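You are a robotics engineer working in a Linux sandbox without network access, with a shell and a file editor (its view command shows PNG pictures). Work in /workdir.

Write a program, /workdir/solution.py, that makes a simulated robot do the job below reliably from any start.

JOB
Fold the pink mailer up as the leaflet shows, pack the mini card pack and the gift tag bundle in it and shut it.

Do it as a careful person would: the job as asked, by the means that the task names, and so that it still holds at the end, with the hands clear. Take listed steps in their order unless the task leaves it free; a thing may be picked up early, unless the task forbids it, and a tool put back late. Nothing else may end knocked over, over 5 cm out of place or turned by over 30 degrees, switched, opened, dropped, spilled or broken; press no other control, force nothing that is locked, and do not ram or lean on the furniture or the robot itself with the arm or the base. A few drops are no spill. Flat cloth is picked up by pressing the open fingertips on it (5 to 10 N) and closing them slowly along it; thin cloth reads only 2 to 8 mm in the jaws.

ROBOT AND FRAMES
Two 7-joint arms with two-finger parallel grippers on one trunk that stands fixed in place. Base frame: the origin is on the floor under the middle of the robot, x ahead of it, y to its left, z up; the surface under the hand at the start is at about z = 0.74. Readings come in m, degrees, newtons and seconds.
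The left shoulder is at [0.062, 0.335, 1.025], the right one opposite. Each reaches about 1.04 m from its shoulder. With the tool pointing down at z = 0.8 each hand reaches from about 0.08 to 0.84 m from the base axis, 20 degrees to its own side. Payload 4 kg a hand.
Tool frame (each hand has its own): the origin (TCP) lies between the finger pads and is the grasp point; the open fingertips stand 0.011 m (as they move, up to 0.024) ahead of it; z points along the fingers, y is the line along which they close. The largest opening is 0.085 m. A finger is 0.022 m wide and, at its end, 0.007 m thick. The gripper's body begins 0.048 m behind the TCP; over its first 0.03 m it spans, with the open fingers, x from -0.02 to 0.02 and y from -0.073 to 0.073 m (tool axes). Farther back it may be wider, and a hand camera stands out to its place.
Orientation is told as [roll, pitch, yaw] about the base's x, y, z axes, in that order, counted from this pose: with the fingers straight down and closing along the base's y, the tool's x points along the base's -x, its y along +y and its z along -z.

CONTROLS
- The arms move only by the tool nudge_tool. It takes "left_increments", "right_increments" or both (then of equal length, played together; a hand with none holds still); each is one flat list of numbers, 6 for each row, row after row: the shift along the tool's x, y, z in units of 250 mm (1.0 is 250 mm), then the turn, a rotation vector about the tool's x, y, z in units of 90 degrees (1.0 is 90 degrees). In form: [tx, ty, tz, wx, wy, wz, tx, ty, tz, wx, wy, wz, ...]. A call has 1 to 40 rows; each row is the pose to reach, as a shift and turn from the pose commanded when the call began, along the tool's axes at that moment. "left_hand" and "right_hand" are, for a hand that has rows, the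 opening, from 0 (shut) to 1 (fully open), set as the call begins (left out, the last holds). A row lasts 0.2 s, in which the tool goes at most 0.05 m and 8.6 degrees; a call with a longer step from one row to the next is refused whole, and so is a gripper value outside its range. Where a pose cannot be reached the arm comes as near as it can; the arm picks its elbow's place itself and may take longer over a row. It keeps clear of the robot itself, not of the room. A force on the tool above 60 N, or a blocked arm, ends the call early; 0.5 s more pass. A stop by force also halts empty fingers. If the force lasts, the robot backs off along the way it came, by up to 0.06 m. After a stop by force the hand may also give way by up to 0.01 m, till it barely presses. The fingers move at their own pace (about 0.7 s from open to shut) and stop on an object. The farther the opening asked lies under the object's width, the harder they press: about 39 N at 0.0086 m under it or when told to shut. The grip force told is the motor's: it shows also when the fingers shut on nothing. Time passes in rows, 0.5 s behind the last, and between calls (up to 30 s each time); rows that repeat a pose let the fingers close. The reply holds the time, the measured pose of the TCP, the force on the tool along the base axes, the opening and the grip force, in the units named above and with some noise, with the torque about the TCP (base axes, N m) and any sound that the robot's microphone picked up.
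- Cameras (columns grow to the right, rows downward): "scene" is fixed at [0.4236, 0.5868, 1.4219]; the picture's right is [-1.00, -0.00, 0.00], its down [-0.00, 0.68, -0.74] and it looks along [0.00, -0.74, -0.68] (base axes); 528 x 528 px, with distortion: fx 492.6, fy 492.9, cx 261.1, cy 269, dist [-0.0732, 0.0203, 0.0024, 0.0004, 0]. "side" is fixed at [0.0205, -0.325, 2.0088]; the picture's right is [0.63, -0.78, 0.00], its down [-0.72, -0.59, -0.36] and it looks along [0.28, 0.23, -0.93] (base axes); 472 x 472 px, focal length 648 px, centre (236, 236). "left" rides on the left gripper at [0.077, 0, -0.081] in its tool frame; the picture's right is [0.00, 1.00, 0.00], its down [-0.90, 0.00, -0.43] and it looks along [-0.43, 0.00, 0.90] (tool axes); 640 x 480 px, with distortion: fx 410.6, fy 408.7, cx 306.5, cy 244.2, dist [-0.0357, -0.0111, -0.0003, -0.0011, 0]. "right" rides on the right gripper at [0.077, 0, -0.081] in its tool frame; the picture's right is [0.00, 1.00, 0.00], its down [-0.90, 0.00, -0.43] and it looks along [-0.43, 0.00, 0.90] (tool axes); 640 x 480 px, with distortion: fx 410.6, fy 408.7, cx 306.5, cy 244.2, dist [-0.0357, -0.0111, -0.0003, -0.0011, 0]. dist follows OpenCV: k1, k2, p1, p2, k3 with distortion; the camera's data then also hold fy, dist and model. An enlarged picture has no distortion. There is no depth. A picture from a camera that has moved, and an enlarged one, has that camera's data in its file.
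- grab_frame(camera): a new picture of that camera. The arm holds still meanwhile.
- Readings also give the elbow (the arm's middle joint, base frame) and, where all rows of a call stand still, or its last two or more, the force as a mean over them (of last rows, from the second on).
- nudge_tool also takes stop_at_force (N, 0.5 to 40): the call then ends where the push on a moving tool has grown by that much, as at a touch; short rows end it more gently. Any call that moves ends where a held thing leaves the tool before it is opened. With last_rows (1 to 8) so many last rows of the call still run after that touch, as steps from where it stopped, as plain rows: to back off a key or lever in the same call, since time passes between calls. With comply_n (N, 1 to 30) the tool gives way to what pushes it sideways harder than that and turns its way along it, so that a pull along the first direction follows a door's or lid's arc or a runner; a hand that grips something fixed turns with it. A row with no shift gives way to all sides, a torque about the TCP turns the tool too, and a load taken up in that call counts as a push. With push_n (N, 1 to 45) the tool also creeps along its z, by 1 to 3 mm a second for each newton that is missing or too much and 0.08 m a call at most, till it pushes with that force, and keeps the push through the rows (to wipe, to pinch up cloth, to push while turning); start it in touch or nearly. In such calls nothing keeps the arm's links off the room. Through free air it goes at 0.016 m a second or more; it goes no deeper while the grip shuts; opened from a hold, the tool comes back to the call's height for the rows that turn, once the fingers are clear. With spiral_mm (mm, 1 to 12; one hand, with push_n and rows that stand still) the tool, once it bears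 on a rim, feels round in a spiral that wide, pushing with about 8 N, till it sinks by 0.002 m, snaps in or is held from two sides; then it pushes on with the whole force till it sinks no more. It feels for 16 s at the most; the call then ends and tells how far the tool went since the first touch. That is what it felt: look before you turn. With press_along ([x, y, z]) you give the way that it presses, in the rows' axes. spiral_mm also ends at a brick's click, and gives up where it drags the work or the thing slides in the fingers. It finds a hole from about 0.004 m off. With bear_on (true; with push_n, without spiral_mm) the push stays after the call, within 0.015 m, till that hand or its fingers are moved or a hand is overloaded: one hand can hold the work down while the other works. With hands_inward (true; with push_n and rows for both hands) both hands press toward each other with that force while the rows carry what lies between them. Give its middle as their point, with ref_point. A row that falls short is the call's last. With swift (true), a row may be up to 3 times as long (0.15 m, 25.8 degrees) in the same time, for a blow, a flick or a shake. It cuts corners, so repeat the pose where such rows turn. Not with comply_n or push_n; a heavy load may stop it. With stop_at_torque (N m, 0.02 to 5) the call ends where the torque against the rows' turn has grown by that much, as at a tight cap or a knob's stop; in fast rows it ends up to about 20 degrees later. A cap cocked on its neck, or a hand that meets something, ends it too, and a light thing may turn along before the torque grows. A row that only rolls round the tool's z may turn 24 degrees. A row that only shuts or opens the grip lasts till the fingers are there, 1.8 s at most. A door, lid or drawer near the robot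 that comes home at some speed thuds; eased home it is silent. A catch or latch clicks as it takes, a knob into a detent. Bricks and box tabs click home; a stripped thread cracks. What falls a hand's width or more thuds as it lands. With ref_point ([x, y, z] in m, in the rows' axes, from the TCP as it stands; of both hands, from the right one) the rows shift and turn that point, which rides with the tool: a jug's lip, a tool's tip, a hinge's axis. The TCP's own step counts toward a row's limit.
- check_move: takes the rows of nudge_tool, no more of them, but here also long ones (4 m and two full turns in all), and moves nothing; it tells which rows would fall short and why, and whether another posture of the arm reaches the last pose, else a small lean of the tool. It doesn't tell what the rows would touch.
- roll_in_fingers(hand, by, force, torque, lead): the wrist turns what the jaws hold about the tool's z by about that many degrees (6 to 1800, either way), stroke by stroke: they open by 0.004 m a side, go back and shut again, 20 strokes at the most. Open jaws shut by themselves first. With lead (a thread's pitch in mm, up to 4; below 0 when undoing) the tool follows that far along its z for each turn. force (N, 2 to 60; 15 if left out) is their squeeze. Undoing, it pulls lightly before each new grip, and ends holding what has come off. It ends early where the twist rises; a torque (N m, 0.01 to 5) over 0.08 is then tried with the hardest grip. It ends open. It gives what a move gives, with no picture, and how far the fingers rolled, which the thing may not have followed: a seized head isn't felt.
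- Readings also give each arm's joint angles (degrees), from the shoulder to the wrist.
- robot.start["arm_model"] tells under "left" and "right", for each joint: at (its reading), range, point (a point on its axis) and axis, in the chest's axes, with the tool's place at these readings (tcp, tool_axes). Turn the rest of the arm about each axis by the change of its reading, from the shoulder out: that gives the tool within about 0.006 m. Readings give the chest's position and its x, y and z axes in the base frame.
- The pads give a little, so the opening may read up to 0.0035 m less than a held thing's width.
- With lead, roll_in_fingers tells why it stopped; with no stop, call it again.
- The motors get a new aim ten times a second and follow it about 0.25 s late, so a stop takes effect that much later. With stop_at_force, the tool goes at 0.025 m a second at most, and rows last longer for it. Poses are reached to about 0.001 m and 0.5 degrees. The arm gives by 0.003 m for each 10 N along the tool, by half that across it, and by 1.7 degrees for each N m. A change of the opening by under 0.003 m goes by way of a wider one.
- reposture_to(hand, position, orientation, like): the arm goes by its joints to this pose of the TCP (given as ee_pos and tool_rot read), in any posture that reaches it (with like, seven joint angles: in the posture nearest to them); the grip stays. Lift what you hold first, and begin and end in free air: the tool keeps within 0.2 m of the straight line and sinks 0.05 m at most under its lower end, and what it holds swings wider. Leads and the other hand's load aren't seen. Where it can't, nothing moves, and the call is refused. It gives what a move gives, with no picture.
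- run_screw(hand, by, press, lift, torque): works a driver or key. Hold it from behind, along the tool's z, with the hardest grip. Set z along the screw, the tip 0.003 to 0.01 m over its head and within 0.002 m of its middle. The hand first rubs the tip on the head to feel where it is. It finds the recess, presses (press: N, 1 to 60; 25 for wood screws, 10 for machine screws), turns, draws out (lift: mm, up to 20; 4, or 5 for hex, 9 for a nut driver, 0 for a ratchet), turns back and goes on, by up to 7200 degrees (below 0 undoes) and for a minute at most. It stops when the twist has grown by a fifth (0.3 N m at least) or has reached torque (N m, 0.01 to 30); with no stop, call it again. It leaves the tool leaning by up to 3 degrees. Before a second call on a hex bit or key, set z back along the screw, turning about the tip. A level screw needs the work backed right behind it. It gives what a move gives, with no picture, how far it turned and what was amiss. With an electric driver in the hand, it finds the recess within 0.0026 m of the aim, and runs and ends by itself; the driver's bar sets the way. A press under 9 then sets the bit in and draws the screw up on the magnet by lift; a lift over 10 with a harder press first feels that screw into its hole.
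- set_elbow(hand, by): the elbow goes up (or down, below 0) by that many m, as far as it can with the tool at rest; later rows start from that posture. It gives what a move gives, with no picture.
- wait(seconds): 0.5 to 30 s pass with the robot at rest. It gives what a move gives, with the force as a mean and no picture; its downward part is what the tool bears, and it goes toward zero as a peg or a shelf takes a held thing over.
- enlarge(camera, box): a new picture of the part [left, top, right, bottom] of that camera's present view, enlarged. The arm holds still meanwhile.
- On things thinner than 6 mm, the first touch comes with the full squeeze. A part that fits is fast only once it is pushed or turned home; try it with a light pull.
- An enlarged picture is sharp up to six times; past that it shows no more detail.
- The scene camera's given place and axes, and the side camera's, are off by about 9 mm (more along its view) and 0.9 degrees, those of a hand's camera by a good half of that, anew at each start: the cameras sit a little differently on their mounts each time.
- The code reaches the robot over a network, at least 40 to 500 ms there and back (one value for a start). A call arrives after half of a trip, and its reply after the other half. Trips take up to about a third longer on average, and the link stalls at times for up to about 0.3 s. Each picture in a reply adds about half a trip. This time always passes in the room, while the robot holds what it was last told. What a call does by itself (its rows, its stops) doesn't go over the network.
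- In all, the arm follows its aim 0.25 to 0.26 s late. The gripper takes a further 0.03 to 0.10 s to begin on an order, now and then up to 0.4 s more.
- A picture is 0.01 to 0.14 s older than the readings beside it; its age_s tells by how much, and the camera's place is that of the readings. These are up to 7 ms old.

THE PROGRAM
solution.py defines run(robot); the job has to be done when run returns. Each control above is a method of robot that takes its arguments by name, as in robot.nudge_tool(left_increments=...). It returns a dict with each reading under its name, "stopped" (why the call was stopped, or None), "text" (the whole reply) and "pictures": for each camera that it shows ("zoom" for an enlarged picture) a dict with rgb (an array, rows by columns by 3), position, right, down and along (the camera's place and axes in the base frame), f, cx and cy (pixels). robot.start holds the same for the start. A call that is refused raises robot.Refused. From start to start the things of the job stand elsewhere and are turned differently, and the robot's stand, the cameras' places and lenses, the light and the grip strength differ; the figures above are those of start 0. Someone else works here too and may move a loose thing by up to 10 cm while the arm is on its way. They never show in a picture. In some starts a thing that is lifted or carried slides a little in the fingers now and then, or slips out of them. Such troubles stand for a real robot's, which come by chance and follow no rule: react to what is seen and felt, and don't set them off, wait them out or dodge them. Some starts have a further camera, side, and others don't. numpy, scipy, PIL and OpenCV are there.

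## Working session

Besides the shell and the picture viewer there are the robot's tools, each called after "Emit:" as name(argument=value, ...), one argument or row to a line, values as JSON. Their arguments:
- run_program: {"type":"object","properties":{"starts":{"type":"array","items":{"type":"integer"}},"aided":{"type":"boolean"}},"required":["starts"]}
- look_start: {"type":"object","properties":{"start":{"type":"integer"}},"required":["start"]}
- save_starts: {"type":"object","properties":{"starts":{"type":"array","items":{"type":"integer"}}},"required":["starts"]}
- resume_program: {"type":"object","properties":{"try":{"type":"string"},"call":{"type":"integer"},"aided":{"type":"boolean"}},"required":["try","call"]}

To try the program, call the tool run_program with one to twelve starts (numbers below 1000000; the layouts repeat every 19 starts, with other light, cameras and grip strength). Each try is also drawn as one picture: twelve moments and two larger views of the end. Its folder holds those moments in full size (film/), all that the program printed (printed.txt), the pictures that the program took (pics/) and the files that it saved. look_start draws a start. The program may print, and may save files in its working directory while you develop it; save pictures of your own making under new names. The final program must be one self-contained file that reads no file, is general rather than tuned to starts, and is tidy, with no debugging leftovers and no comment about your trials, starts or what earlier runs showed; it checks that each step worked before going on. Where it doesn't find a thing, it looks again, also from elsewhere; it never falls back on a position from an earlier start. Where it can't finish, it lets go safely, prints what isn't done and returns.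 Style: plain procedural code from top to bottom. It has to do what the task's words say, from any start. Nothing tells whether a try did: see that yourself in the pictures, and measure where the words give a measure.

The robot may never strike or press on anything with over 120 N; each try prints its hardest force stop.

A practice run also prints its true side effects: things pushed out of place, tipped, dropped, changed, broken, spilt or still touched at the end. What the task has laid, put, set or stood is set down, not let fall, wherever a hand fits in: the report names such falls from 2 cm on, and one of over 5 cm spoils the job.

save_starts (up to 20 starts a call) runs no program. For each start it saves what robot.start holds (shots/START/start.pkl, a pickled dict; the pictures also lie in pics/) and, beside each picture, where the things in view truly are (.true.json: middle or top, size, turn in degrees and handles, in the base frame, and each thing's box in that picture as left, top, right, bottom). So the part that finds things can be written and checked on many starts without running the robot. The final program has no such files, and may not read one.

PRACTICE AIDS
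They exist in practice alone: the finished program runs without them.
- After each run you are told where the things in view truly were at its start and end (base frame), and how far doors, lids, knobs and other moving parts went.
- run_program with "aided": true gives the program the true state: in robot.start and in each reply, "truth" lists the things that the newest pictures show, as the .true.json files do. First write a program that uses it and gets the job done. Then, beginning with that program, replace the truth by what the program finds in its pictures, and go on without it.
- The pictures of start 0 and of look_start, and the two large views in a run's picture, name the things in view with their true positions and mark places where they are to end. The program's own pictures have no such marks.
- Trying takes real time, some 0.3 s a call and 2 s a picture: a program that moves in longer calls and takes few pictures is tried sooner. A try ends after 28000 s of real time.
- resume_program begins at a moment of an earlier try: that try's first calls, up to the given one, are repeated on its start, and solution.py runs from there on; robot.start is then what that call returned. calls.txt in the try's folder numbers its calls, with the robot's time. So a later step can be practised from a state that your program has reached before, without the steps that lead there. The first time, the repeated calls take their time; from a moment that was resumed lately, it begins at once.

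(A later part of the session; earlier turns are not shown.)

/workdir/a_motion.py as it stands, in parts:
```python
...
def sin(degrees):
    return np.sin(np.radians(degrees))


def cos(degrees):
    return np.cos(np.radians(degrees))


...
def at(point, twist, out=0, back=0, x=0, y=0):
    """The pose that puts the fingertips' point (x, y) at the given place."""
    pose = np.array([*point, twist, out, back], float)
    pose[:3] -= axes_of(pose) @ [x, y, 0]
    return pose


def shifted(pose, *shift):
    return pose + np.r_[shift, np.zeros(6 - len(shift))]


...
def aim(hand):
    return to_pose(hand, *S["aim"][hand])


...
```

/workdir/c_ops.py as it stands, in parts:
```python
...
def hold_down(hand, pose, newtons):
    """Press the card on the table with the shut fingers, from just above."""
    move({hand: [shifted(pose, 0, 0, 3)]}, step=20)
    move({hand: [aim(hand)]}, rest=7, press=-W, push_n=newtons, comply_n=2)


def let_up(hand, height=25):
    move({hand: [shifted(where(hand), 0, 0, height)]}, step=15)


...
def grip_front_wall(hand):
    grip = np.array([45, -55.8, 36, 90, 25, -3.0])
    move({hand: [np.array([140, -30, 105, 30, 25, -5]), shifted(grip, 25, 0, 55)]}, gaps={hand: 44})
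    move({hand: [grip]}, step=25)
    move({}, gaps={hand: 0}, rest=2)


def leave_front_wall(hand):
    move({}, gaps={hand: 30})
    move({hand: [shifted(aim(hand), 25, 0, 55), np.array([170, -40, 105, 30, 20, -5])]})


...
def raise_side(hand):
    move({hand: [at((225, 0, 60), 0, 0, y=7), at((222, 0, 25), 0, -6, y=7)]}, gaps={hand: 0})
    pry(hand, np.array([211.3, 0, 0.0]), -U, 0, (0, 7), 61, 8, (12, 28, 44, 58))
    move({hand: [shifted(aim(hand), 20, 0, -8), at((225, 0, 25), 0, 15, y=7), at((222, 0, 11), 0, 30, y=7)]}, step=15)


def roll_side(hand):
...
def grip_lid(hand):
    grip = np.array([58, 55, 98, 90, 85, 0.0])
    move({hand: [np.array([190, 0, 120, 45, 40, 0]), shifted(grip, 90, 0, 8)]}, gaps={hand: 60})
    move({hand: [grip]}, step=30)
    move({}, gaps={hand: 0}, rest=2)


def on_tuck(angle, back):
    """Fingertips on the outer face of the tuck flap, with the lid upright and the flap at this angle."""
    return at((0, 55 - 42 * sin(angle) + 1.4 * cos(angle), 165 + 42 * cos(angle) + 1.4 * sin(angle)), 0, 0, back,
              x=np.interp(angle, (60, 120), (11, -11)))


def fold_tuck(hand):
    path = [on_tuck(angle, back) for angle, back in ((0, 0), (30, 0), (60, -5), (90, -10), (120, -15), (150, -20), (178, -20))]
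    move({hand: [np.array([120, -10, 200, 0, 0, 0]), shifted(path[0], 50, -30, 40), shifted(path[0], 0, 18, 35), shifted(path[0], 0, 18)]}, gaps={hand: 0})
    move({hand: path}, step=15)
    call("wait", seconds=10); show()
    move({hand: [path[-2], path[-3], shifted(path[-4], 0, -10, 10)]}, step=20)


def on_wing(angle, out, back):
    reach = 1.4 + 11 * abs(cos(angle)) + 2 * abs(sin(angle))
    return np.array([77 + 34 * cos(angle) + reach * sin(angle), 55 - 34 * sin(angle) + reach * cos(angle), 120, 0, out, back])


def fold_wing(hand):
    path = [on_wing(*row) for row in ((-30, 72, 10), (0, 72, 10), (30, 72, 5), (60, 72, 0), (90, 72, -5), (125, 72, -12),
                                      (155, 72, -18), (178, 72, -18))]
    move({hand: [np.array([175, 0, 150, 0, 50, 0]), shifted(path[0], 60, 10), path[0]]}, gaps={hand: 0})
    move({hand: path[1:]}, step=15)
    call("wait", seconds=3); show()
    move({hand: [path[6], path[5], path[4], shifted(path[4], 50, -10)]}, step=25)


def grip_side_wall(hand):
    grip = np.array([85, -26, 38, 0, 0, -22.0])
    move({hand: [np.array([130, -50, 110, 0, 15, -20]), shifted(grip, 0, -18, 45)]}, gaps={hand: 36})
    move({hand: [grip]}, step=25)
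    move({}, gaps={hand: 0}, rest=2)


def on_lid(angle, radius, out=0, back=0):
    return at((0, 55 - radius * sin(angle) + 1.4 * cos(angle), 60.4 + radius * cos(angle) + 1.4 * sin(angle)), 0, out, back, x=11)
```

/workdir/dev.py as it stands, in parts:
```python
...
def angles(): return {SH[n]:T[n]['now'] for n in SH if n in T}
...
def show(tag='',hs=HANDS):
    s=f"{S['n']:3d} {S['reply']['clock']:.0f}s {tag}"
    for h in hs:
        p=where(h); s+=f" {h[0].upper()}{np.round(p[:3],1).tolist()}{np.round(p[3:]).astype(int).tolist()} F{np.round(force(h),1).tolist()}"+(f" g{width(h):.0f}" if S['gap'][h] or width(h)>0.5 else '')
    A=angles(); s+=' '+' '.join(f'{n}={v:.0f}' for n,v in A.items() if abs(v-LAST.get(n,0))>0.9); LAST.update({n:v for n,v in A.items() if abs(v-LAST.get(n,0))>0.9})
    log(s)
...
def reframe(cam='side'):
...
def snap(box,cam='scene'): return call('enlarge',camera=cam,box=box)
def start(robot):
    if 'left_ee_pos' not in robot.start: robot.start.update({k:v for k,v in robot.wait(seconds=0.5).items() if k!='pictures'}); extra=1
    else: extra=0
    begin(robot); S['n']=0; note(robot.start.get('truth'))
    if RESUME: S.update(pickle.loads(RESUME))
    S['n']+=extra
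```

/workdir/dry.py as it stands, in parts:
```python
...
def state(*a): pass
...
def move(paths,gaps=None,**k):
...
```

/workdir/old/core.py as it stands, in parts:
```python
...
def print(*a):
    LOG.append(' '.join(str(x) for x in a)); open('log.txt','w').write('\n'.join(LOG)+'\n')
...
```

View /workdir/start0/pics/000_scene.png

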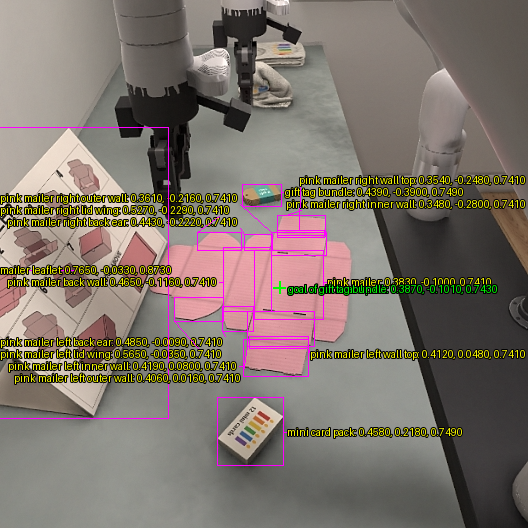

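```bash
cd /workdir && sed -i 's/grip = np.array(\[45, -55.8, 36, 90, 25, -3.0\])/grip = np.array([40, -55.8, 36, 90, 25, -3.0])/; s/grip = np.array(\[58, 55, 98, 90, 85, 0.0\])/grip = np.array([62, 55, 98, 90, 85, 0.0])/' c_ops.py && cat > e.py <<'E'
def run(robot):
    start(robot); reframe()
    move({'left':[np.array([190,-20,110,0,25,0.])]})
    leave_front_wall('right'); state()
    grip_front_wall('left'); reframe()
    raise_side('right'); state()
    roll_side('right'); state()
    move({'right':[np.array([190,-20,110,0,25,0.])]})
    leave_front_wall('left'); state(); snap([150,150,400,400])
E
./mk 34 114
```

```text
/workdir/runs/034_start5
```

Emit:
resume_program(
  try="034_start5",
  call=114,
  aided=true,
)

```text
start 5: the program ran to its end; ended at 245 s after 34 calls; force stops 0; side effects: none; picture: runs/035_start5/film.png
truly, at the start (base frame, m): pink mailer middle [0.475, -0.041, 0.741], turned -86.0 degrees; mini card pack middle [0.557, 0.264, 0.749], turned -24.0 degrees; pink mailer inside top [0.479, -0.041, 0.743], turned -86.0 degrees; gift tag bundle middle [0.515, -0.371, 0.749], turned 172.0 degrees; pink mailer left inner wall middle [0.462, 0.141, 0.741], turned to 0.0 degrees (shut 90.0, open 0.0); pink mailer left wall top middle [0.464, 0.109, 0.741], turned to 0.0 degrees (shut 90.0, open 0.0); pink mailer right front ear middle [0.402, -0.156, 0.741], turned to -0.0 degrees (shut 90.0, open 0.0); pink mailer left outer wall middle [0.466, 0.076, 0.741], turned to -0.0 degrees (shut 90.0, open 0.0); pink mailer right wall top middle [0.487, -0.192, 0.741], turned to 0.0 degrees (shut 90.0, open 0.0); pink mailer right outer wall middle [0.484, -0.159, 0.741], turned to -0.0 degrees (shut 90.0, open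 0.0); pink mailer right inner wall middle [0.489, -0.224, 0.741], turned to 0.0 degrees (shut 90.0, open 0.0); pink mailer left front ear middle [0.385, 0.061, 0.741], turned to -0.0 degrees (shut 90.0, open 0.0); pink mailer left back ear middle [0.549, 0.073, 0.741], turned to 0.0 degrees (shut 90.0, open 0.0); pink mailer front wall middle [0.392, -0.048, 0.741], turned to 0.0 degrees (shut 90.0, open 0.0); pink mailer right back ear middle [0.565, -0.144, 0.741], turned to 0.0 degrees (shut 90.0, open 0.0); pink mailer back wall middle [0.559, -0.035, 0.741], turned to -0.0 degrees (shut 90.0, open 0.0)
truly, at the end (base frame, m): pink mailer middle [0.446, -0.005, 0.741], turned -88.0 degrees; mini card pack middle [0.508, 0.229, 0.749], turned -21.0 degrees; pink mailer inside top [0.45, -0.005, 0.743], turned -88.0 degrees; pink mailer left wall top middle [0.442, 0.08, 0.8], turned to 93.6 degrees (shut 90.0, open 0.0); pink mailer left lid wing middle [0.502, 0.096, 0.853], turned to 1.3 degrees (shut 90.0, open 0.0); pink mailer right lid wing middle [0.51, -0.101, 0.853], turned to 1.2 degrees (shut 90.0, open 0.0); pink mailer left front ear middle [0.41, 0.079, 0.771], turned to 89.4 degrees (shut 90.0, open 0.0); pink mailer left outer wall middle [0.442, 0.084, 0.771], turned to 89.5 degrees (shut 90.0, open 0.0); pink mailer right wall top middle [0.449, -0.09, 0.801], turned to 89.3 degrees (shut 90.0, open 0.0); pink mailer left inner wall middle [0.442, 0.077, 0.771], turned to 85.7 degrees (shut 90.0, open 0.0); pink mailer left back ear middle [0.474, 0.082, 0.771], turned to 89.4 degrees (shut 90.0, open 0.0); pink mailer right outer wall middle [0.449, -0.093, 0.771], turned to 89.5 degrees (shut 90.0, open 0.0); pink mailer right front ear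 middle [0.417, -0.091, 0.771], turned to 89.4 degrees (shut 90.0, open 0.0); pink mailer right inner wall middle [0.449, -0.086, 0.772], turned to 90.0 degrees (shut 90.0, open 0.0); pink mailer right back ear middle [0.481, -0.088, 0.771], turned to 89.4 degrees (shut 90.0, open 0.0); pink mailer front wall middle [0.39, -0.007, 0.771], turned to 86.9 degrees (shut 90.0, open 0.0)
truly, parts that move: pink mailer left inner wall turns from 90 (shut) to 0 (open) degrees: 0 at the start, 0 to 102.1 on the way, 85.7 at the end; pink mailer left wall top turns from 90 (shut) to 0 (open) degrees: 0 at the start, 0 to 94.1 on the way, 93.6 at the end; pink mailer right front ear turns from 90 (shut) to 0 (open) degrees: -0 at the start, -0 to 90.1 on the way, 89.4 at the end; pink mailer left outer wall turns from 90 (shut) to 0 (open) degrees: -0 at the start, -0 to 90.4 on the way, 89.5 at the end; pink mailer right wall top turns from 90 (shut) to 0 (open) degrees: 0 at the start, 0 to 97.9 on the way, 89.3 at the end; pink mailer right outer wall turns from 90 (shut) to 0 (open) degrees: -0 at the start, -0 to 90.4 on the way, 89.5 at the end; pink mailer right inner wall turns from 90 (shut) to 0 (open) degrees: 0 at the start, 0 to 109.3 on the way, 90 at the end; pink mailer left front ear turns from 90 (shut) to 0 (open) degrees: -0 at the start, -0 to 90 on the way, 89.4 at the end
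```

```bash
cd /workdir && ./lg
```

```text
03:32:40
runs/035_start5
115    frame [443.6 -4.9 740.0 -87.8] 7
116 196s  L[190.2 -18.7 110.4][0 25 0] F[-0.4 -0.4 -0.2] F=87 B=86 Lfe=89 Lt=94 Li=86 Lw=1 Rfe=89 Rbe=89 Rw=1
117 197s  R[43.8 -55.6 36.5][89 25 -2] F[-0.1 0.1 0.0] g30 
118 200s  R[169.3 -39.1 105.6][30 20 -5] F[-0.6 0.1 -0.3] g30 Lo=90
119    STATE F=87 Lfe=89 Lo=90 Lt=94 Li=86 Lw=1 Rfe=89 Rbe=89 Rw=1 | box [0.0 0.0 1.0] yaw -88.0 tilt 0
120 203s  L[63.3 -54.4 91.3][90 25 -3] F[-0.3 -0.1 0.0] g44 
121 204s  L[39.0 -53.6 36.4][90 25 -3] F[-0.7 0.1 0.1] g44 
122 206s  L[39.3 -53.8 35.5][90 25 -3] F[-0.5 0.1 0.2] g3 
123    frame [445.8 -4.2 740.0 -87.7] 6
124 208s  R[227.9 1.0 27.1][0 -6 0] F[0.2 0.4 0.6] 
125 209s  R[222.3 0.3 5.4][0 -6 0] F[-0.3 -0.2 -0.7] 
126 211s  R[216.1 0.1 0.3][0 -6 0] F[3.7 -0.5 3.7] 
127 212s  R[215.3 1.0 0.2][0 -7 0] F[6.2 -1.0 2.8] 
128 213s  R[213.3 0.3 12.5][0 -7 0] F[6.1 1.5 0.6] Ro=2 Rt=4 Ri=4
129 214s  R[206.4 0.7 28.4][0 -7 0] F[7.7 1.9 2.2] Ro=0 Rt=14 Ri=14
130 216s  R[194.5 0.6 44.1][0 -7 0] F[6.5 1.4 4.0] Rt=15 Ri=33
131 217s  R[182.9 0.7 52.3][0 -7 0] F[4.8 0.0 4.5] Rt=14 Ri=48
132 219s  R[227.0 -0.5 8.0][0 31 0] F[0.6 0.4 -1.3] Rt=2 Ri=20
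133    STATE F=87 B=86 Lfe=89 Lo=90 Lt=94 Li=86 Lw=1 Rfe=89 Rt=2 Ri=20 | box [-0.0 0.0 2.0] yaw -87.0 tilt 0
134 222s  R[140.3 0.3 72.4][0 30 -5] F[0.3 0.3 0.5] Ro=42 Rt=12 Ri=40
135 224s  R[157.1 0.0 63.2][0 28 -5] F[1.0 0.5 1.5] g44 Ro=46
136 228s  R[84.1 -0.3 20.0][0 0 -8] F[-1.5 -0.8 1.3] g44 Ro=89 Rt=98 Ri=57
137 230s  R[85.1 -0.1 21.1][0 0 -8] F[0.3 0.3 2.5] g9 Ro=90 Rt=71 Ri=109
138 231s  R[85.1 -0.2 20.0][0 0 -8] F[-0.6 -0.7 -0.3] g26 Rt=75 Ri=104
139 232s  R[84.8 0.2 72.5][0 0 -8] F[0.3 -0.1 0.4] g26 
140 234s  R[84.9 0.0 68.8][0 0 -8] F[0.5 -0.1 0.5] 
   ! 141 ['heard: click click']
141 237s  R[84.1 0.2 62.4][0 0 -7] F[1.1 -0.6 22.0] Rbe=90 Rt=90 Ri=90
142 238s  R[85.0 -2.1 83.0][0 0 -7] F[-0.3 -0.9 0.4] Rt=89
143    STATE F=87 Lfe=89 Lo=90 Lt=94 Li=86 Rfe=89 Rbe=89 Ro=90 Rt=89 Ri=90 Rw=1 | box [1.0 0.0 2.0] yaw -88.0 tilt 0
144 240s  R[191.9 -20.7 111.5][0 25 0] F[-0.4 -1.3 -0.4] 
145 242s  L[38.7 -56.0 36.2][90 25 -3] F[0.6 -0.3 0.2] g30 
146 244s  L[169.2 -39.0 106.6][30 20 -5] F[-0.3 -0.0 -0.8] g30 
147    STATE F=87 Lfe=89 Lo=90 Lt=94 Li=86 Lw=1 Rfe=89 Rbe=89 Ro=90 Rt=89 Ri=90 Rw=1 | box [1.0 0.0 1.0] yaw -88.0 tilt 0
```

```bash
cd /workdir && cat > e.py <<'E'
def run(robot):
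    start(robot); reframe(); state('scene')
    grip_lid('left'); state('scene')
    fold_tuck('right'); state('scene')
    fold_wing('right'); state('scene'); snap([150,130,370,350])
E
./mk 35 148
```

```text
/workdir/runs/035_start5
```

Emit:
resume_program(
  try="035_start5",
  call=148,
  aided=true,
)

```text
start 5: the program ran to its end; ended at 286 s after 17 calls; force stops 0; side effects: card mailer lid is still touched; card mailer left dust is still touched; picture: runs/036_start5/film.png
truly, at the start (base frame, m): pink mailer middle [0.475, -0.041, 0.741], turned -86.0 degrees; mini card pack middle [0.557, 0.264, 0.749], turned -24.0 degrees; pink mailer inside top [0.479, -0.041, 0.743], turned -86.0 degrees; gift tag bundle middle [0.515, -0.371, 0.749], turned 172.0 degrees; pink mailer left inner wall middle [0.462, 0.141, 0.741], turned to 0.0 degrees (shut 90.0, open 0.0); pink mailer left wall top middle [0.464, 0.109, 0.741], turned to 0.0 degrees (shut 90.0, open 0.0); pink mailer right front ear middle [0.402, -0.156, 0.741], turned to -0.0 degrees (shut 90.0, open 0.0); pink mailer left outer wall middle [0.466, 0.076, 0.741], turned to -0.0 degrees (shut 90.0, open 0.0); pink mailer right wall top middle [0.487, -0.192, 0.741], turned to 0.0 degrees (shut 90.0, open 0.0); pink mailer right outer wall middle [0.484, -0.159, 0.741], turned to -0.0 degrees (shut 90.0, open 0.0); pink mailer right inner wall middle [0.489, -0.224, 0.741], turned to 0.0 degrees (shut 90.0, open 0.0); pink mailer left front ear middle [0.385, 0.061, 0.741], turned to -0.0 degrees (shut 90.0, open 0.0); pink mailer left back ear middle [0.549, 0.073, 0.741], turned to 0.0 degrees (shut 90.0, open 0.0); pink mailer front wall middle [0.392,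 -0.048, 0.741], turned to 0.0 degrees (shut 90.0, open 0.0); pink mailer right back ear middle [0.565, -0.144, 0.741], turned to 0.0 degrees (shut 90.0, open 0.0); pink mailer back wall middle [0.559, -0.035, 0.741], turned to -0.0 degrees (shut 90.0, open 0.0)
truly, at the end (base frame, m): pink mailer middle [0.443, -0.006, 0.742], turned -87.0 degrees; mini card pack middle [0.508, 0.229, 0.749], turned -21.0 degrees; pink mailer inside top [0.447, -0.005, 0.743], turned -87.0 degrees; gift tag bundle middle [0.515, -0.371, 0.749], turned 172.0 degrees; pink mailer left lid wing middle [0.496, 0.096, 0.853], turned to -0.4 degrees (shut 90.0, open 0.0); pink mailer left wall top middle [0.439, 0.08, 0.8], turned to 93.6 degrees (shut 90.0, open 0.0); pink mailer left back ear middle [0.471, 0.081, 0.771], turned to 89.4 degrees (shut 90.0, open 0.0); pink mailer right lid wing middle [0.484, -0.077, 0.853], turned to 98.2 degrees (shut 90.0, open 0.0); pink mailer lid middle [0.501, -0.002, 0.853], turned to 3.6 degrees (shut 90.0, open 0.0); pink mailer left outer wall middle [0.439, 0.083, 0.771], turned to 89.5 degrees (shut 90.0, open 0.0); pink mailer left inner wall middle [0.439, 0.076, 0.771], turned to 85.7 degrees (shut 90.0, open 0.0); pink mailer right wall top middle [0.448, -0.091, 0.801], turned to 90.1 degrees (shut 90.0, open 0.0); pink mailer tuck flap middle [0.476, -0.004, 0.899], turned to 103.8 degrees (shut 90.0, open 0.0); pink mailer back wall middle [0.499, -0.003, 0.771], turned to 86.2 degrees (shut 90.0, open 0.0); pink mailer left front ear middle [0.407, 0.078, 0.771], turned to 89.4 degrees (shut 90.0, open 0.0); pink mailer right outer wall middle [0.448, -0.094, 0.771], turned to 89.5 degrees (shut 90.0, open 0.0)
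truly, parts that move: pink mailer left inner wall turns from 90 (shut) to 0 (open) degrees: 0 at the start, 0 to 85.7 on the way, 85.7 at the end; pink mailer left wall top turns from 90 (shut) to 0 (open) degrees: 0 at the start, 0 to 93.8 on the way, 93.6 at the end; pink mailer right front ear turns from 90 (shut) to 0 (open) degrees: -0 at the start, -0 to 90 on the way, 89.4 at the end; pink mailer left outer wall turns from 90 (shut) to 0 (open) degrees: -0 at the start, -0 to 89.5 on the way, 89.5 at the end; pink mailer right wall top turns from 90 (shut) to 0 (open) degrees: 0 at the start, 0 to 97.8 on the way, 90.1 at the end; pink mailer right outer wall turns from 90 (shut) to 0 (open) degrees: -0 at the start, -0 to 90.4 on the way, 89.5 at the end; pink mailer right inner wall turns from 90 (shut) to 0 (open) degrees: 0 at the start, 0 to 109.5 on the way, 89.2 at the end; pink mailer left front ear turns from 90 (shut) to 0 (open) degrees: -0 at the start, -0 to 89.4 on the way, 89.4 at the end
```

```bash
cd /workdir && ./lg; ls runs/036*/pics
```

```text
03:37:02
runs/036_start5
149    frame [445.7 -4.0 740.0 -87.1] 3
150    STATE F=87 Lfe=89 Lbe=89 Lo=90 Lt=94 Li=86 Lw=1 Rfe=89 Rbe=89 Ro=90 Rt=90 Ri=89 Rw=1 | box [0.0 0.0 1.0] yaw -87.0 tilt 0
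151 249s  L[150.3 56.1 106.4][90 85 1] F[-0.8 -0.4 -0.4] g60 Lfe=89 Lbe=89 Lo=90 Lt=94 Li=86 Lw=1 Rfe=89 Rbe=89 Ro=90 Rt=90 Ri=89 Rw=1
152 251s  L[59.9 54.6 98.5][90 85 0] F[-0.7 0.5 -0.6] g60 F=87 B=86
153 252s  L[60.8 55.7 97.8][90 85 0] F[-0.6 -0.1 -0.4] g3 lid=4 Lw=-0
154    STATE B=86 lid=4 Lfe=89 Lbe=89 Lo=90 Lt=94 Li=86 Rfe=89 Ro=90 Rt=90 Rw=1 | box [1.0 -3.0 2.0] yaw -87.0 tilt 0
155 256s  R[-1.0 86.5 206.6][0 0 0] F[0.7 -0.3 -0.2] 
156 259s  R[1.5 41.6 119.0][0 0 -19] F[-0.1 -4.6 2.4] tuck=172
157 270s  L[61.0 57.4 97.9][91 85 -1] F[0.5 3.8 -0.9] g3 R[1.6 41.6 118.9][0 0 -19] F[-0.3 -3.5 2.7] Lw=-1
158 272s  R[-0.0 4.6 175.6][0 0 -9] F[-0.3 -0.2 0.0] tuck=104
159    STATE F=87 B=86 lid=4 tuck=104 Lfe=89 Lbe=89 Lo=90 Lt=94 Li=86 Rt=90 Rw=1 | box [1.0 -2.0 2.0] yaw -87.0 tilt 0
160 276s  R[100.0 82.1 120.5][1 72 10] F[-0.2 -0.2 -0.7] Lw=-0
161 279s  R[45.7 41.4 120.2][0 72 -18] F[0.4 -1.2 -0.1] Rw=170
162 283s  L[61.0 56.1 98.0][90 85 0] F[0.4 1.2 -0.1] g3 R[46.0 41.7 120.2][0 72 -18] F[0.8 -1.6 0.0] Lw=-1 Rw=171
163 285s  R[131.2 12.4 121.5][1 72 -5] F[1.1 -1.0 0.0] Rw=98
164    STATE B=86 lid=4 tuck=104 Lfe=89 Lbe=89 Lo=90 Lt=94 Li=86 Ro=90 Rt=90 Rw=98 | box [2.0 -3.0 2.0] yaw -87.0 tilt 0
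187_zoom.json
187_zoom.png
188_side.json
188_side.png
189_scene.json
189_scene.png
193_scene.json
193_scene.png
199_scene.json
199_scene.png
204_scene.json
204_scene.png
205_zoom.json
205_zoom.png
```

View /workdir/runs/036_start5/pics/205_zoom.png

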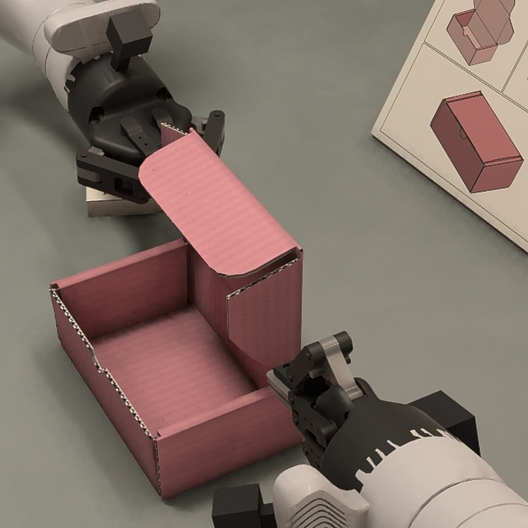

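```bash
cd /workdir && cat > e.py <<'E'
def run(robot):
    start(robot)
    grip_side_wall('right'); state('scene')
    move({},gaps={'left':40}); move({'left':[shifted(aim('left'),100,0,10)]}); state('scene')
    fold_wing('left'); state('scene'); snap([150,130,370,350])
E
./mk 36 165
```

```text
/workdir/runs/036_start5
```

Emit:
resume_program(
  try="036_start5",
  call=165,
  aided=true,
)

```text
start 5: the program ran to its end; ended at 308 s after 13 calls; force stops 0; side effects: card mailer right side is still touched; card mailer right inner is still touched; picture: runs/037_start5/film.png
truly, at the start (base frame, m): pink mailer middle [0.475, -0.041, 0.741], turned -86.0 degrees; mini card pack middle [0.557, 0.264, 0.749], turned -24.0 degrees; pink mailer inside top [0.479, -0.041, 0.743], turned -86.0 degrees; gift tag bundle middle [0.515, -0.371, 0.749], turned 172.0 degrees; pink mailer left inner wall middle [0.462, 0.141, 0.741], turned to 0.0 degrees (shut 90.0, open 0.0); pink mailer left wall top middle [0.464, 0.109, 0.741], turned to 0.0 degrees (shut 90.0, open 0.0); pink mailer right front ear middle [0.402, -0.156, 0.741], turned to -0.0 degrees (shut 90.0, open 0.0); pink mailer left outer wall middle [0.466, 0.076, 0.741], turned to -0.0 degrees (shut 90.0, open 0.0); pink mailer right wall top middle [0.487, -0.192, 0.741], turned to 0.0 degrees (shut 90.0, open 0.0); pink mailer right outer wall middle [0.484, -0.159, 0.741], turned to -0.0 degrees (shut 90.0, open 0.0); pink mailer right inner wall middle [0.489, -0.224, 0.741], turned to 0.0 degrees (shut 90.0, open 0.0); pink mailer left front ear middle [0.385, 0.061, 0.741], turned to -0.0 degrees (shut 90.0, open 0.0); pink mailer left back ear middle [0.549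, 0.073, 0.741], turned to 0.0 degrees (shut 90.0, open 0.0); pink mailer front wall middle [0.392, -0.048, 0.741], turned to 0.0 degrees (shut 90.0, open 0.0); pink mailer right back ear middle [0.565, -0.144, 0.741], turned to 0.0 degrees (shut 90.0, open 0.0); pink mailer back wall middle [0.559, -0.035, 0.741], turned to -0.0 degrees (shut 90.0, open 0.0)
truly, at the end (base frame, m): pink mailer middle [0.443, -0.004, 0.742], turned -87.0 degrees; mini card pack middle [0.508, 0.229, 0.749], turned -21.0 degrees; pink mailer inside top [0.447, -0.004, 0.743], turned -87.0 degrees; gift tag bundle middle [0.515, -0.371, 0.749], turned 172.0 degrees; pink mailer right front ear middle [0.415, -0.09, 0.772], turned to 89.5 degrees (shut 90.0, open 0.0); pink mailer right wall top middle [0.447, -0.089, 0.801], turned to 90.0 degrees (shut 90.0, open 0.0); pink mailer right inner wall middle [0.447, -0.086, 0.772], turned to 90.5 degrees (shut 90.0, open 0.0); pink mailer right outer wall middle [0.447, -0.092, 0.772], turned to 89.6 degrees (shut 90.0, open 0.0); pink mailer right back ear middle [0.477, -0.087, 0.77], turned to 89.5 degrees (shut 90.0, open 0.0); pink mailer left lid wing middle [0.472, 0.072, 0.854], turned to 98.0 degrees (shut 90.0, open 0.0); pink mailer right lid wing middle [0.479, -0.076, 0.854], turned to 98.4 degrees (shut 90.0, open 0.0); pink mailer front wall middle [0.388, -0.006, 0.771], turned to 86.9 degrees (shut 90.0, open 0.0); pink mailer left wall top middle [0.439, 0.082, 0.8], turned to 93.4 degrees (shut 90.0, open 0.0); pink mailer left outer wall middle [0.439, 0.085, 0.771], turned to 89.5 degrees (shut 90.0, open 0.0); pink mailer left inner wall middle [0.44, 0.078, 0.771], turned to 85.9 degrees (shut 90.0, open 0.0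); pink mailer back wall middle [0.497, -0.001, 0.772], turned to 91.0 degrees (shut 90.0, open 0.0)
truly, parts that move: pink mailer left inner wall turns from 90 (shut) to 0 (open) degrees: 0 at the start, 0 to 85.9 on the way, 85.9 at the end; pink mailer left wall top turns from 90 (shut) to 0 (open) degrees: 0 at the start, 0 to 93.7 on the way, 93.4 at the end; pink mailer right front ear turns from 90 (shut) to 0 (open) degrees: -0 at the start, -0 to 89.8 on the way, 89.5 at the end; pink mailer left outer wall turns from 90 (shut) to 0 (open) degrees: -0 at the start, -0 to 89.5 on the way, 89.5 at the end; pink mailer right wall top turns from 90 (shut) to 0 (open) degrees: 0 at the start, 0 to 90.1 on the way, 90 at the end; pink mailer right outer wall turns from 90 (shut) to 0 (open) degrees: -0 at the start, -0 to 90.3 on the way, 89.6 at the end; pink mailer right inner wall turns from 90 (shut) to 0 (open) degrees: 0 at the start, 0 to 90.5 on the way, 90.5 at the end; pink mailer left front ear turns from 90 (shut) to 0 (open) degrees: -0 at the start, -0 to 89.4 on the way, 89.4 at the end
```

```bash
cd /workdir && ./lg; cp $(ls runs/037*/pics/*zoom.png | tail -1) v/z.png
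```

```text
03:40:27
runs/037_start5
166 289s  R[85.9 -41.9 85.5][0 0 -22] F[1.0 0.0 0.1] g36 B=86 lid=4 tuck=104 Lbe=89 Lo=90 Lt=94 Li=86 Rfe=89 Ro=90 Rt=90 Ri=89 Rw=98
167 290s  R[84.5 -24.6 38.9][0 0 -22] F[-0.2 0.0 0.1] g36 F=87 Rbe=89
168 291s  R[85.3 -24.6 38.6][0 0 -22] F[1.7 -0.2 0.0] g10 Ri=90
169    STATE lid=4 Lbe=89 Lo=90 Lt=94 Li=86 Rfe=90 Rbe=90 Ro=90 Rt=90 Ri=90 Rw=98 | box [1.0 -2.0 2.0] yaw -87.0 tilt 0
170 293s  L[60.8 55.4 97.8][90 85 0] F[0.2 -0.2 -0.5] g40 lid=1
171 294s  L[160.2 55.3 108.8][90 85 0] F[0.0 -0.3 -0.5] g40 
172    STATE F=87 B=86 Lbe=89 Lo=90 Lt=94 Rfe=90 Rbe=90 Ro=90 Rt=90 Ri=90 Rw=98 | box [-0.0 -3.0 2.0] yaw -87.0 tilt 0
173 299s  L[99.0 82.6 120.4][0 71 10] F[1.0 0.4 -0.9] 
174 302s  L[41.9 40.8 119.1][0 72 -18] F[1.3 -0.6 0.3] lid=-6 Lw=168
175 306s  L[42.7 42.0 119.3][0 72 -18] F[1.1 -1.4 -0.2] R[85.0 -25.0 38.9][1 0 -22] F[1.0 1.2 -0.2] g10 Lw=172
176 308s  L[130.4 11.8 119.6][0 72 -5] F[-0.2 -0.1 0.2] Lw=98
177    STATE F=87 Lbe=90 Lo=90 Lt=93 Li=86 Lw=98 Rfe=90 Rbe=90 Ro=90 Rt=90 Ri=90 Rw=98 | box [-0.0 -3.0 2.0] yaw -87.0 tilt 0
```

View /workdir/v/z.png

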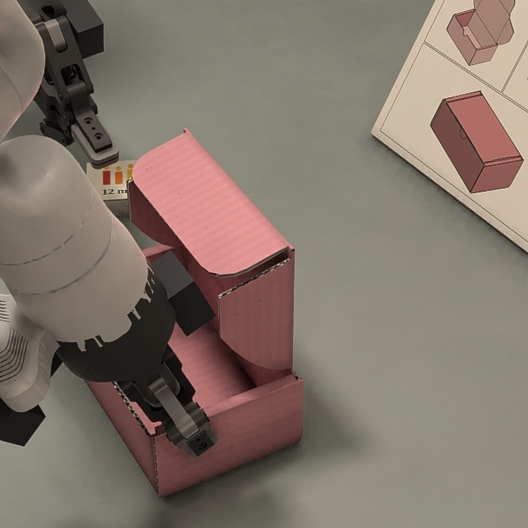

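```bash
cd /workdir && cat > e.py <<'E'
def run(robot):
    start(robot)
    move({},gaps={'right':30}); move({'right':[shifted(aim('right'),0,-18,50),np.array([160,-30,110,0,40,-10.])]}); reframe()
    top=at((86.5,10,61.8),0,70,0,y=-7)
    move({'right':[shifted(top,40,0,15),shifted(top,0,0,10)]},gaps={'right':0})
    hold_down('right',top,15); state('scene')
    move({'left':[np.array([170,20,170,0,40,0.]),np.array([100,80,200,0,10,0.]),shifted(on_lid(0,88),0,18,50),shifted(on_lid(0,88),0,18,0)]})
    for a in (20,40,55,65,75,85,90):
        move({'left':[on_lid(a-5,88),on_lid(a,88)]},step=12); state('scene')
        if a in(55,75): snap([150,130,370,350])
    move({'left':[aim('left')]},rest=6,press=-W,push_n=10); state('scene'); snap([150,130,370,350])
    let_up('left',12); state('scene')
    let_up('left',70); state('scene'); snap([150,130,370,350])
E
./mk 37 178
```

```text
/workdir/runs/037_start5
```

Emit:
resume_program(
  try="037_start5",
  call=178,
  aided=true,
)

```text
start 5: the program ran to its end; ended at 339 s after 32 calls; force stops 0; side effects: card mailer right side is still touched; card mailer right roll is still touched; picture: runs/038_start5/film.png
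truly, at the start (base frame, m): pink mailer middle [0.475, -0.041, 0.741], turned -86.0 degrees; mini card pack middle [0.557, 0.264, 0.749], turned -24.0 degrees; pink mailer inside top [0.479, -0.041, 0.743], turned -86.0 degrees; gift tag bundle middle [0.515, -0.371, 0.749], turned 172.0 degrees; pink mailer left inner wall middle [0.462, 0.141, 0.741], turned to 0.0 degrees (shut 90.0, open 0.0); pink mailer left wall top middle [0.464, 0.109, 0.741], turned to 0.0 degrees (shut 90.0, open 0.0); pink mailer right front ear middle [0.402, -0.156, 0.741], turned to -0.0 degrees (shut 90.0, open 0.0); pink mailer left outer wall middle [0.466, 0.076, 0.741], turned to -0.0 degrees (shut 90.0, open 0.0); pink mailer right wall top middle [0.487, -0.192, 0.741], turned to 0.0 degrees (shut 90.0, open 0.0); pink mailer right outer wall middle [0.484, -0.159, 0.741], turned to -0.0 degrees (shut 90.0, open 0.0); pink mailer right inner wall middle [0.489, -0.224, 0.741], turned to 0.0 degrees (shut 90.0, open 0.0); pink mailer left front ear middle [0.385, 0.061, 0.741], turned to -0.0 degrees (shut 90.0, open 0.0); pink mailer left back ear middle [0.549, 0.073, 0.741], turned to 0.0 degrees (shut 90.0, open 0.0); pink mailer front wall middle [0.392, -0.048, 0.741], turned to 0.0 degrees (shut 90.0, open 0.0); pink mailer right back ear middle [0.565, -0.144, 0.741], turned to 0.0 degrees (shut 90.0, open 0.0); pink mailer back wall middle [0.559, -0.035, 0.741], turned to -0.0 degrees (shut 90.0, open 0.0)
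truly, at the end (base frame, m): pink mailer middle [0.443, -0.004, 0.741], turned -87.0 degrees; mini card pack middle [0.508, 0.229, 0.749], turned -21.0 degrees; pink mailer inside top [0.447, -0.003, 0.743], turned -87.0 degrees; gift tag bundle middle [0.515, -0.371, 0.749], turned 172.0 degrees; pink mailer right wall top middle [0.447, -0.089, 0.801], turned to 88.8 degrees (shut 90.0, open 0.0); pink mailer right lid wing middle [0.444, -0.078, 0.813], turned to 98.4 degrees (shut 90.0, open 0.0); pink mailer right outer wall middle [0.448, -0.092, 0.771], turned to 89.6 degrees (shut 90.0, open 0.0); pink mailer right inner wall middle [0.447, -0.085, 0.772], turned to 90.5 degrees (shut 90.0, open 0.0); pink mailer right back ear middle [0.477, -0.087, 0.769], turned to 89.5 degrees (shut 90.0, open 0.0); pink mailer right front ear middle [0.416, -0.09, 0.771], turned to 89.5 degrees (shut 90.0, open 0.0); pink mailer tuck flap middle [0.4, -0.006, 0.836], turned to 102.9 degrees (shut 90.0, open 0.0); pink mailer lid middle [0.453, -0.003, 0.83], turned to 54.0 degrees (shut 90.0, open 0.0); pink mailer left lid wing middle [0.436, 0.07, 0.813], turned to 98.0 degrees (shut 90.0, open 0.0); pink mailer back wall middle [0.496, -0.001, 0.771], turned to 91.3 degrees (shut 90.0, open 0.0); pink mailer front wall middle [0.388, -0.006, 0.771], turned to 86.9 degrees (shut 90.0, open 0.0); pink mailer left wall top middle [0.439, 0.081, 0.8], turned to 93.3 degrees (shut 90.0, open 0.0)
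truly, parts that move: pink mailer left inner wall turns from 90 (shut) to 0 (open) degrees: 0 at the start, 0 to 85.9 on the way, 85.9 at the end; pink mailer left wall top turns from 90 (shut) to 0 (open) degrees: 0 at the start, 0 to 93.6 on the way, 93.3 at the end; pink mailer right front ear turns from 90 (shut) to 0 (open) degrees: -0 at the start, -0 to 89.8 on the way, 89.5 at the end; pink mailer left outer wall turns from 90 (shut) to 0 (open) degrees: -0 at the start, -0 to 89.5 on the way, 89.5 at the end; pink mailer right wall top turns from 90 (shut) to 0 (open) degrees: 0 at the start, 0 to 90.1 on the way, 88.8 at the end; pink mailer right outer wall turns from 90 (shut) to 0 (open) degrees: -0 at the start, -0 to 90.3 on the way, 89.6 at the end; pink mailer right inner wall turns from 90 (shut) to 0 (open) degrees: 0 at the start, 0 to 90.5 on the way, 90.5 at the end; pink mailer left front ear turns from 90 (shut) to 0 (open) degrees: -0 at the start, -0 to 89.4 on the way, 89.4 at the end
```

```bash
cd /workdir && ./lg; cat > zs <<'E'
#!/usr/bin/env python3
import sys,glob,cv2,numpy as np
d=sorted(glob.glob('/workdir/runs/*'))[-1] if len(sys.argv)<3 else glob.glob('/workdir/runs/%03d_*'%int(sys.argv[2]))[0]
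fs=sorted(glob.glob(d+'/pics/*'+(sys.argv[1] if len(sys.argv)>1 else 'zoom')+'.png'))[-6:]; print(fs)
ims=[cv2.resize(cv2.imread(f),(480,480 if 'left' not in f and 'right' not in f else 360)) for f in fs]; n=3 if len(ims)>4 else 2 if len(ims)>1 else 1
ims+=[ims[0]*0]*(-len(ims)%n); cv2.imwrite('/workdir/v/z.png',np.vstack([np.hstack(ims[i:i+n]) for i in range(0,len(ims),n)]))
E
chmod +x zs; ./zs
```

```text
03:45:12
runs/038_start5
179 310s  R[84.8 -25.3 39.4][0 0 -22] F[-0.7 -0.5 1.0] g30 F=87 Lbe=90 Lo=90 Lt=93 Li=86 Lw=98 Rfe=90 Rbe=90 Ro=90 Rt=89 Ri=90 Rw=98
180 312s  R[158.2 -30.0 111.1][0 40 -9] F[0.9 -0.8 -0.4] g30 Lfe=89
181    frame [443.0 -4.0 740.0 -87.4] 3
182 314s  R[84.1 9.0 78.0][0 70 0] F[0.7 1.2 -0.3] lid=-1
183 315s  R[84.1 9.7 70.6][0 70 0] F[0.4 -0.0 -0.3] 
184 318s  R[84.0 9.4 65.5][0 72 0] F[0.5 -0.9 14.9] 
185    STATE lid=-1 Lbe=90 Lo=90 Lt=93 Li=86 Lw=98 Rfe=90 Rbe=90 Ro=90 Rt=89 Ri=90 Rw=98 | box [0.0 0.0 1.0] yaw -87.0 tilt 0
186 321s  L[-0.3 85.5 145.8][0 0 0] F[0.2 0.6 0.6] B=91 tuck=104
187 323s  L[-1.1 37.7 143.9][0 0 0] F[-0.6 2.8 0.1] lid=17
188    STATE F=87 B=91 lid=17 tuck=104 Lt=93 Lw=98 Rfe=90 Rbe=90 Ro=90 Rt=89 Ri=90 Rw=98 | box [0.0 0.0 2.0] yaw -87.0 tilt 0
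189 325s  L[-1.0 10.9 128.8][0 0 0] F[-0.3 3.2 0.9] lid=37
190    STATE F=87 B=91 lid=37 tuck=104 Lt=93 Lw=98 Rfe=90 Rbe=90 Ro=90 Rt=89 Ri=90 Rw=98 | box [0.0 0.0 1.0] yaw -87.0 tilt 0
191 326s  L[-0.8 -4.6 112.6][0 0 0] F[0.5 1.3 1.9] lid=52
192    STATE F=87 B=91 lid=52 tuck=103 Lt=93 Lw=98 Rfe=90 Rbe=90 Ro=90 Rt=89 Ri=90 Rw=98 | box [0.0 0.0 1.0] yaw -87.0 tilt 0
194 328s  L[-0.9 -12.7 99.0][0 0 0] F[-1.0 2.0 1.4] lid=63
195    STATE F=87 B=91 lid=63 tuck=103 Lt=93 Lw=98 Rfe=90 Rbe=90 Ro=90 Rt=89 Ri=90 Rw=98 | box [0.0 0.0 1.0] yaw -87.0 tilt 0
196 329s  L[0.1 -18.5 84.4][0 0 0] F[-0.1 2.2 0.8] lid=73
197    STATE F=87 B=91 lid=73 tuck=103 Lt=93 Lw=98 Rfe=90 Rbe=90 Ro=90 Rt=89 Ri=90 Rw=98 | box [0.0 0.0 1.0] yaw -87.0 tilt 0
199 331s  L[-1.0 -21.6 68.9][0 0 0] F[-1.0 0.5 1.5] lid=84
200    STATE F=87 B=91 lid=84 tuck=103 Lt=93 Lw=98 Rfe=90 Rbe=90 Ro=90 Rt=89 Ri=90 Rw=98 | box [0.0 0.0 1.0] yaw -87.0 tilt 0
201 333s  L[-1.0 -21.1 60.9][0 0 0] F[-0.4 0.1 2.0] lid=89
202    STATE F=87 B=91 lid=89 tuck=103 Lt=93 Lw=98 Rfe=90 Rbe=90 Ro=90 Rt=89 Ri=90 Rw=98 | box [0.0 0.0 1.0] yaw -87.0 tilt 0
203 335s  L[-0.9 -20.6 57.5][0 0 0] F[2.0 -1.7 9.2] lid=92
204    STATE F=87 B=91 lid=92 tuck=103 Lt=93 Lw=98 Rfe=90 Rbe=90 Ro=90 Rt=89 Ri=90 Rw=98 | box [0.0 0.0 1.0] yaw -87.0 tilt 0
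206 337s  L[-0.5 -21.6 70.3][0 0 0] F[0.1 0.2 0.3] lid=83
207    STATE F=87 B=91 lid=83 tuck=103 Lt=93 Lw=98 Rfe=90 Rbe=90 Ro=90 Rt=89 Ri=90 Rw=98 | box [0.0 0.0 1.0] yaw -87.0 tilt 0
208 339s  L[0.4 -23.3 139.4][0 0 0] F[-0.3 0.5 0.1] lid=54
209    STATE F=87 B=91 lid=54 tuck=103 Lt=93 Lw=98 Rfe=90 Rbe=90 Ro=90 Rt=89 Ri=90 Rw=98 | box [0.0 0.0 1.0] yaw -87.0 tilt 0
['/workdir/runs/038_start5/pics/224_zoom.png', '/workdir/runs/038_start5/pics/239_zoom.png', '/workdir/runs/038_start5/pics/244_zoom.png', '/workdir/runs/038_start5/pics/251_zoom.png', '/workdir/runs/038_start5/pics/256_zoom.png']
```

View /workdir/v/z.png

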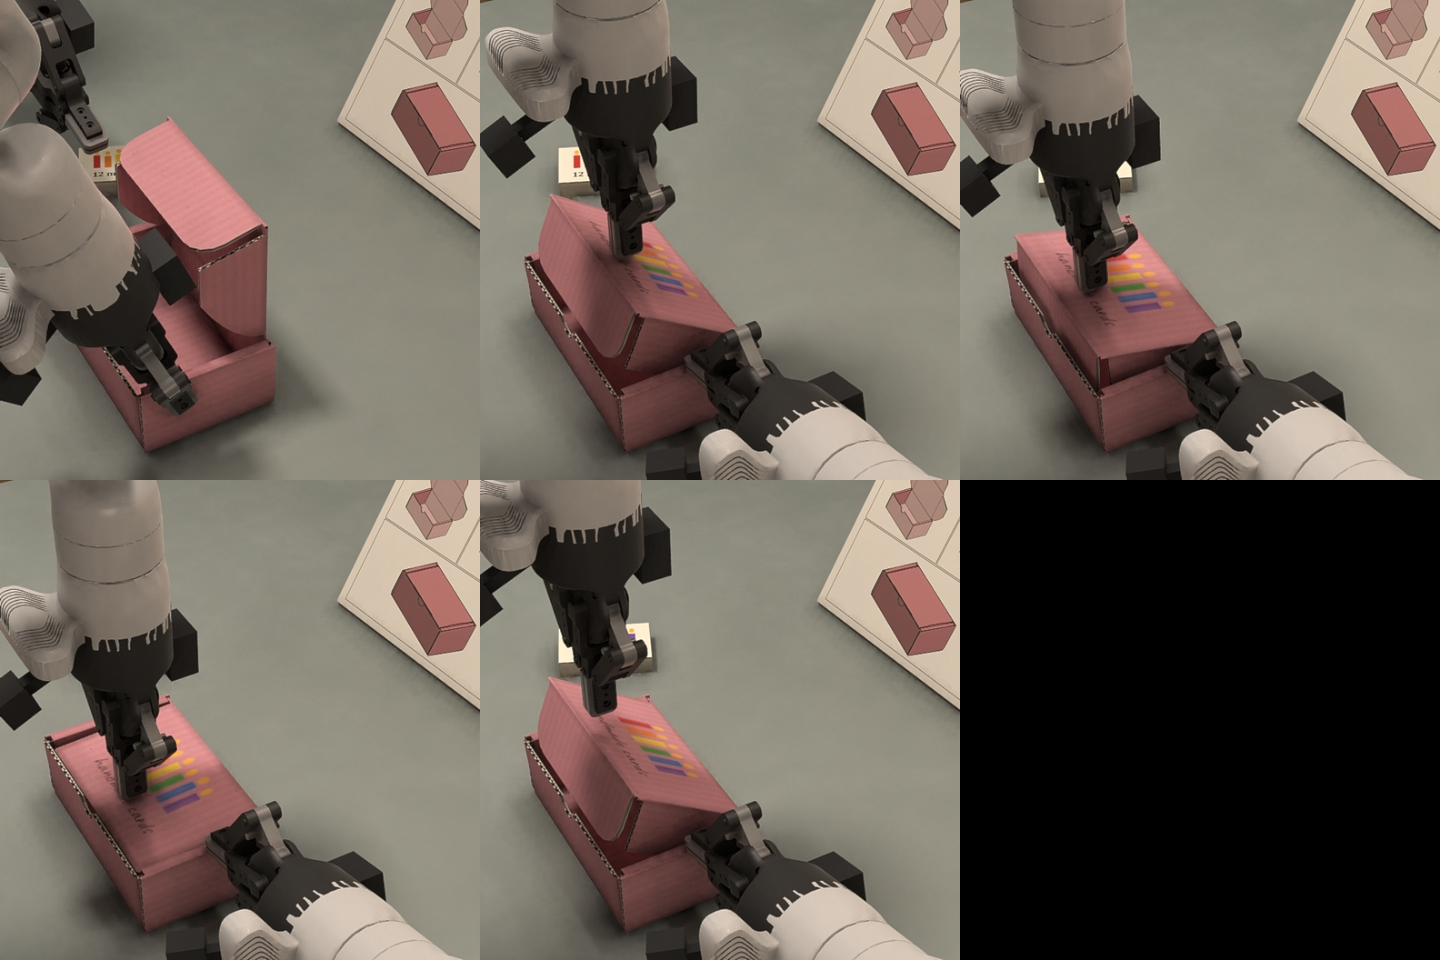

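```bash
cd /workdir && python3 - <<'E'
s=open('c_ops.py').read()
a=s.index('def on_tuck'); b=s.index('def on_wing')
s=s[:a]+'''def on_tuck(u, lid, tuck, back, x=-11):
    """Fingertips on the outer face of the tuck flap, with the lid and the flap at these angles."""
    both = lid + tuck
    return at((u, 55 - 104.5 * sin(lid) - 37 * sin(both) + 1.4 * cos(both),
               60.4 + 104.5 * cos(lid) + 37 * cos(both) + 1.4 * sin(both)), 0, 0, back, x=x)


def fold_tuck(hand):
    path = [on_tuck(0, 0, angle, 0, x) for angle, x in ((0, 11), (30, 11), (60, 11), (90, 0), (108, -11))]
    move({hand: [np.array([120, -10, 200, 0, 0, 0]), shifted(path[0], 50, -30, 40), shifted(path[0], 0, 18, 35), shifted(path[0], 0, 18)]}, gaps={hand: 0})
    move({hand: path}, step=15); show()
    move({hand: [path[-2], shifted(path[-3], 0, 5, 20)]}, step=20)


'''+s[b:]
a=s.index('def grip_side_wall')
s=s[:a]+'''def hold_side_wall(hand, newtons):
    top = at((87, 0, 61.8), 0, 70, 0, y=-7)
    move({hand: [shifted(top, 45, 0, 20), shifted(top, 0, 0, 10)]}, gaps={hand: 0})
    hold_down(hand, top, newtons)


def on_lid(angle, radius, out=0, back=0):
    return at((0, 55 - radius * sin(angle) + 1.4 * cos(angle), 60.4 + radius * cos(angle) + 1.4 * sin(angle)), 0, out, back, x=11)
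'''
s=s.replace("(155, 72, -18), (178, 72, -18))]","(150, 72, -18), (170, 72, -18))]")
open('c_ops.py','w').write(s)
E
cat > e.py <<'E'
def run(robot):
    start(robot); reframe(); state('scene')
    grip_lid('left')
    fold_tuck('right'); state('scene')
    fold_wing('right'); reframe()
    hold_side_wall('right',30)
    move({},gaps={'left':40}); move({'left':[shifted(aim('left'),100,0,10)]})
    fold_wing('left'); state('scene'); snap([150,130,370,350])
    p=on_tuck(-30,0,58,32)
    move({'left':[np.array([150,10,210,0,30,10.]),shifted(p,0,8,25),shifted(p,0,2,6)]})
    for l,t,b in ((0,60,32),(0,85,20),(10,102,10),(25,105,0),(40,107,-8),(52,107,-12),(60,107,-15),(66,107,-15)):
        move({'left':[on_tuck(-30,l,t,b)]},step=12); state('scene')
    snap([150,130,370,350])
    move({'left':[shifted(aim('left'),0,-20,5),shifted(aim('left'),0,-25,65)]},step=20); state('scene'); snap([150,130,370,350])
E
./mk 35 148
```

```text
/workdir/runs/035_start5
```

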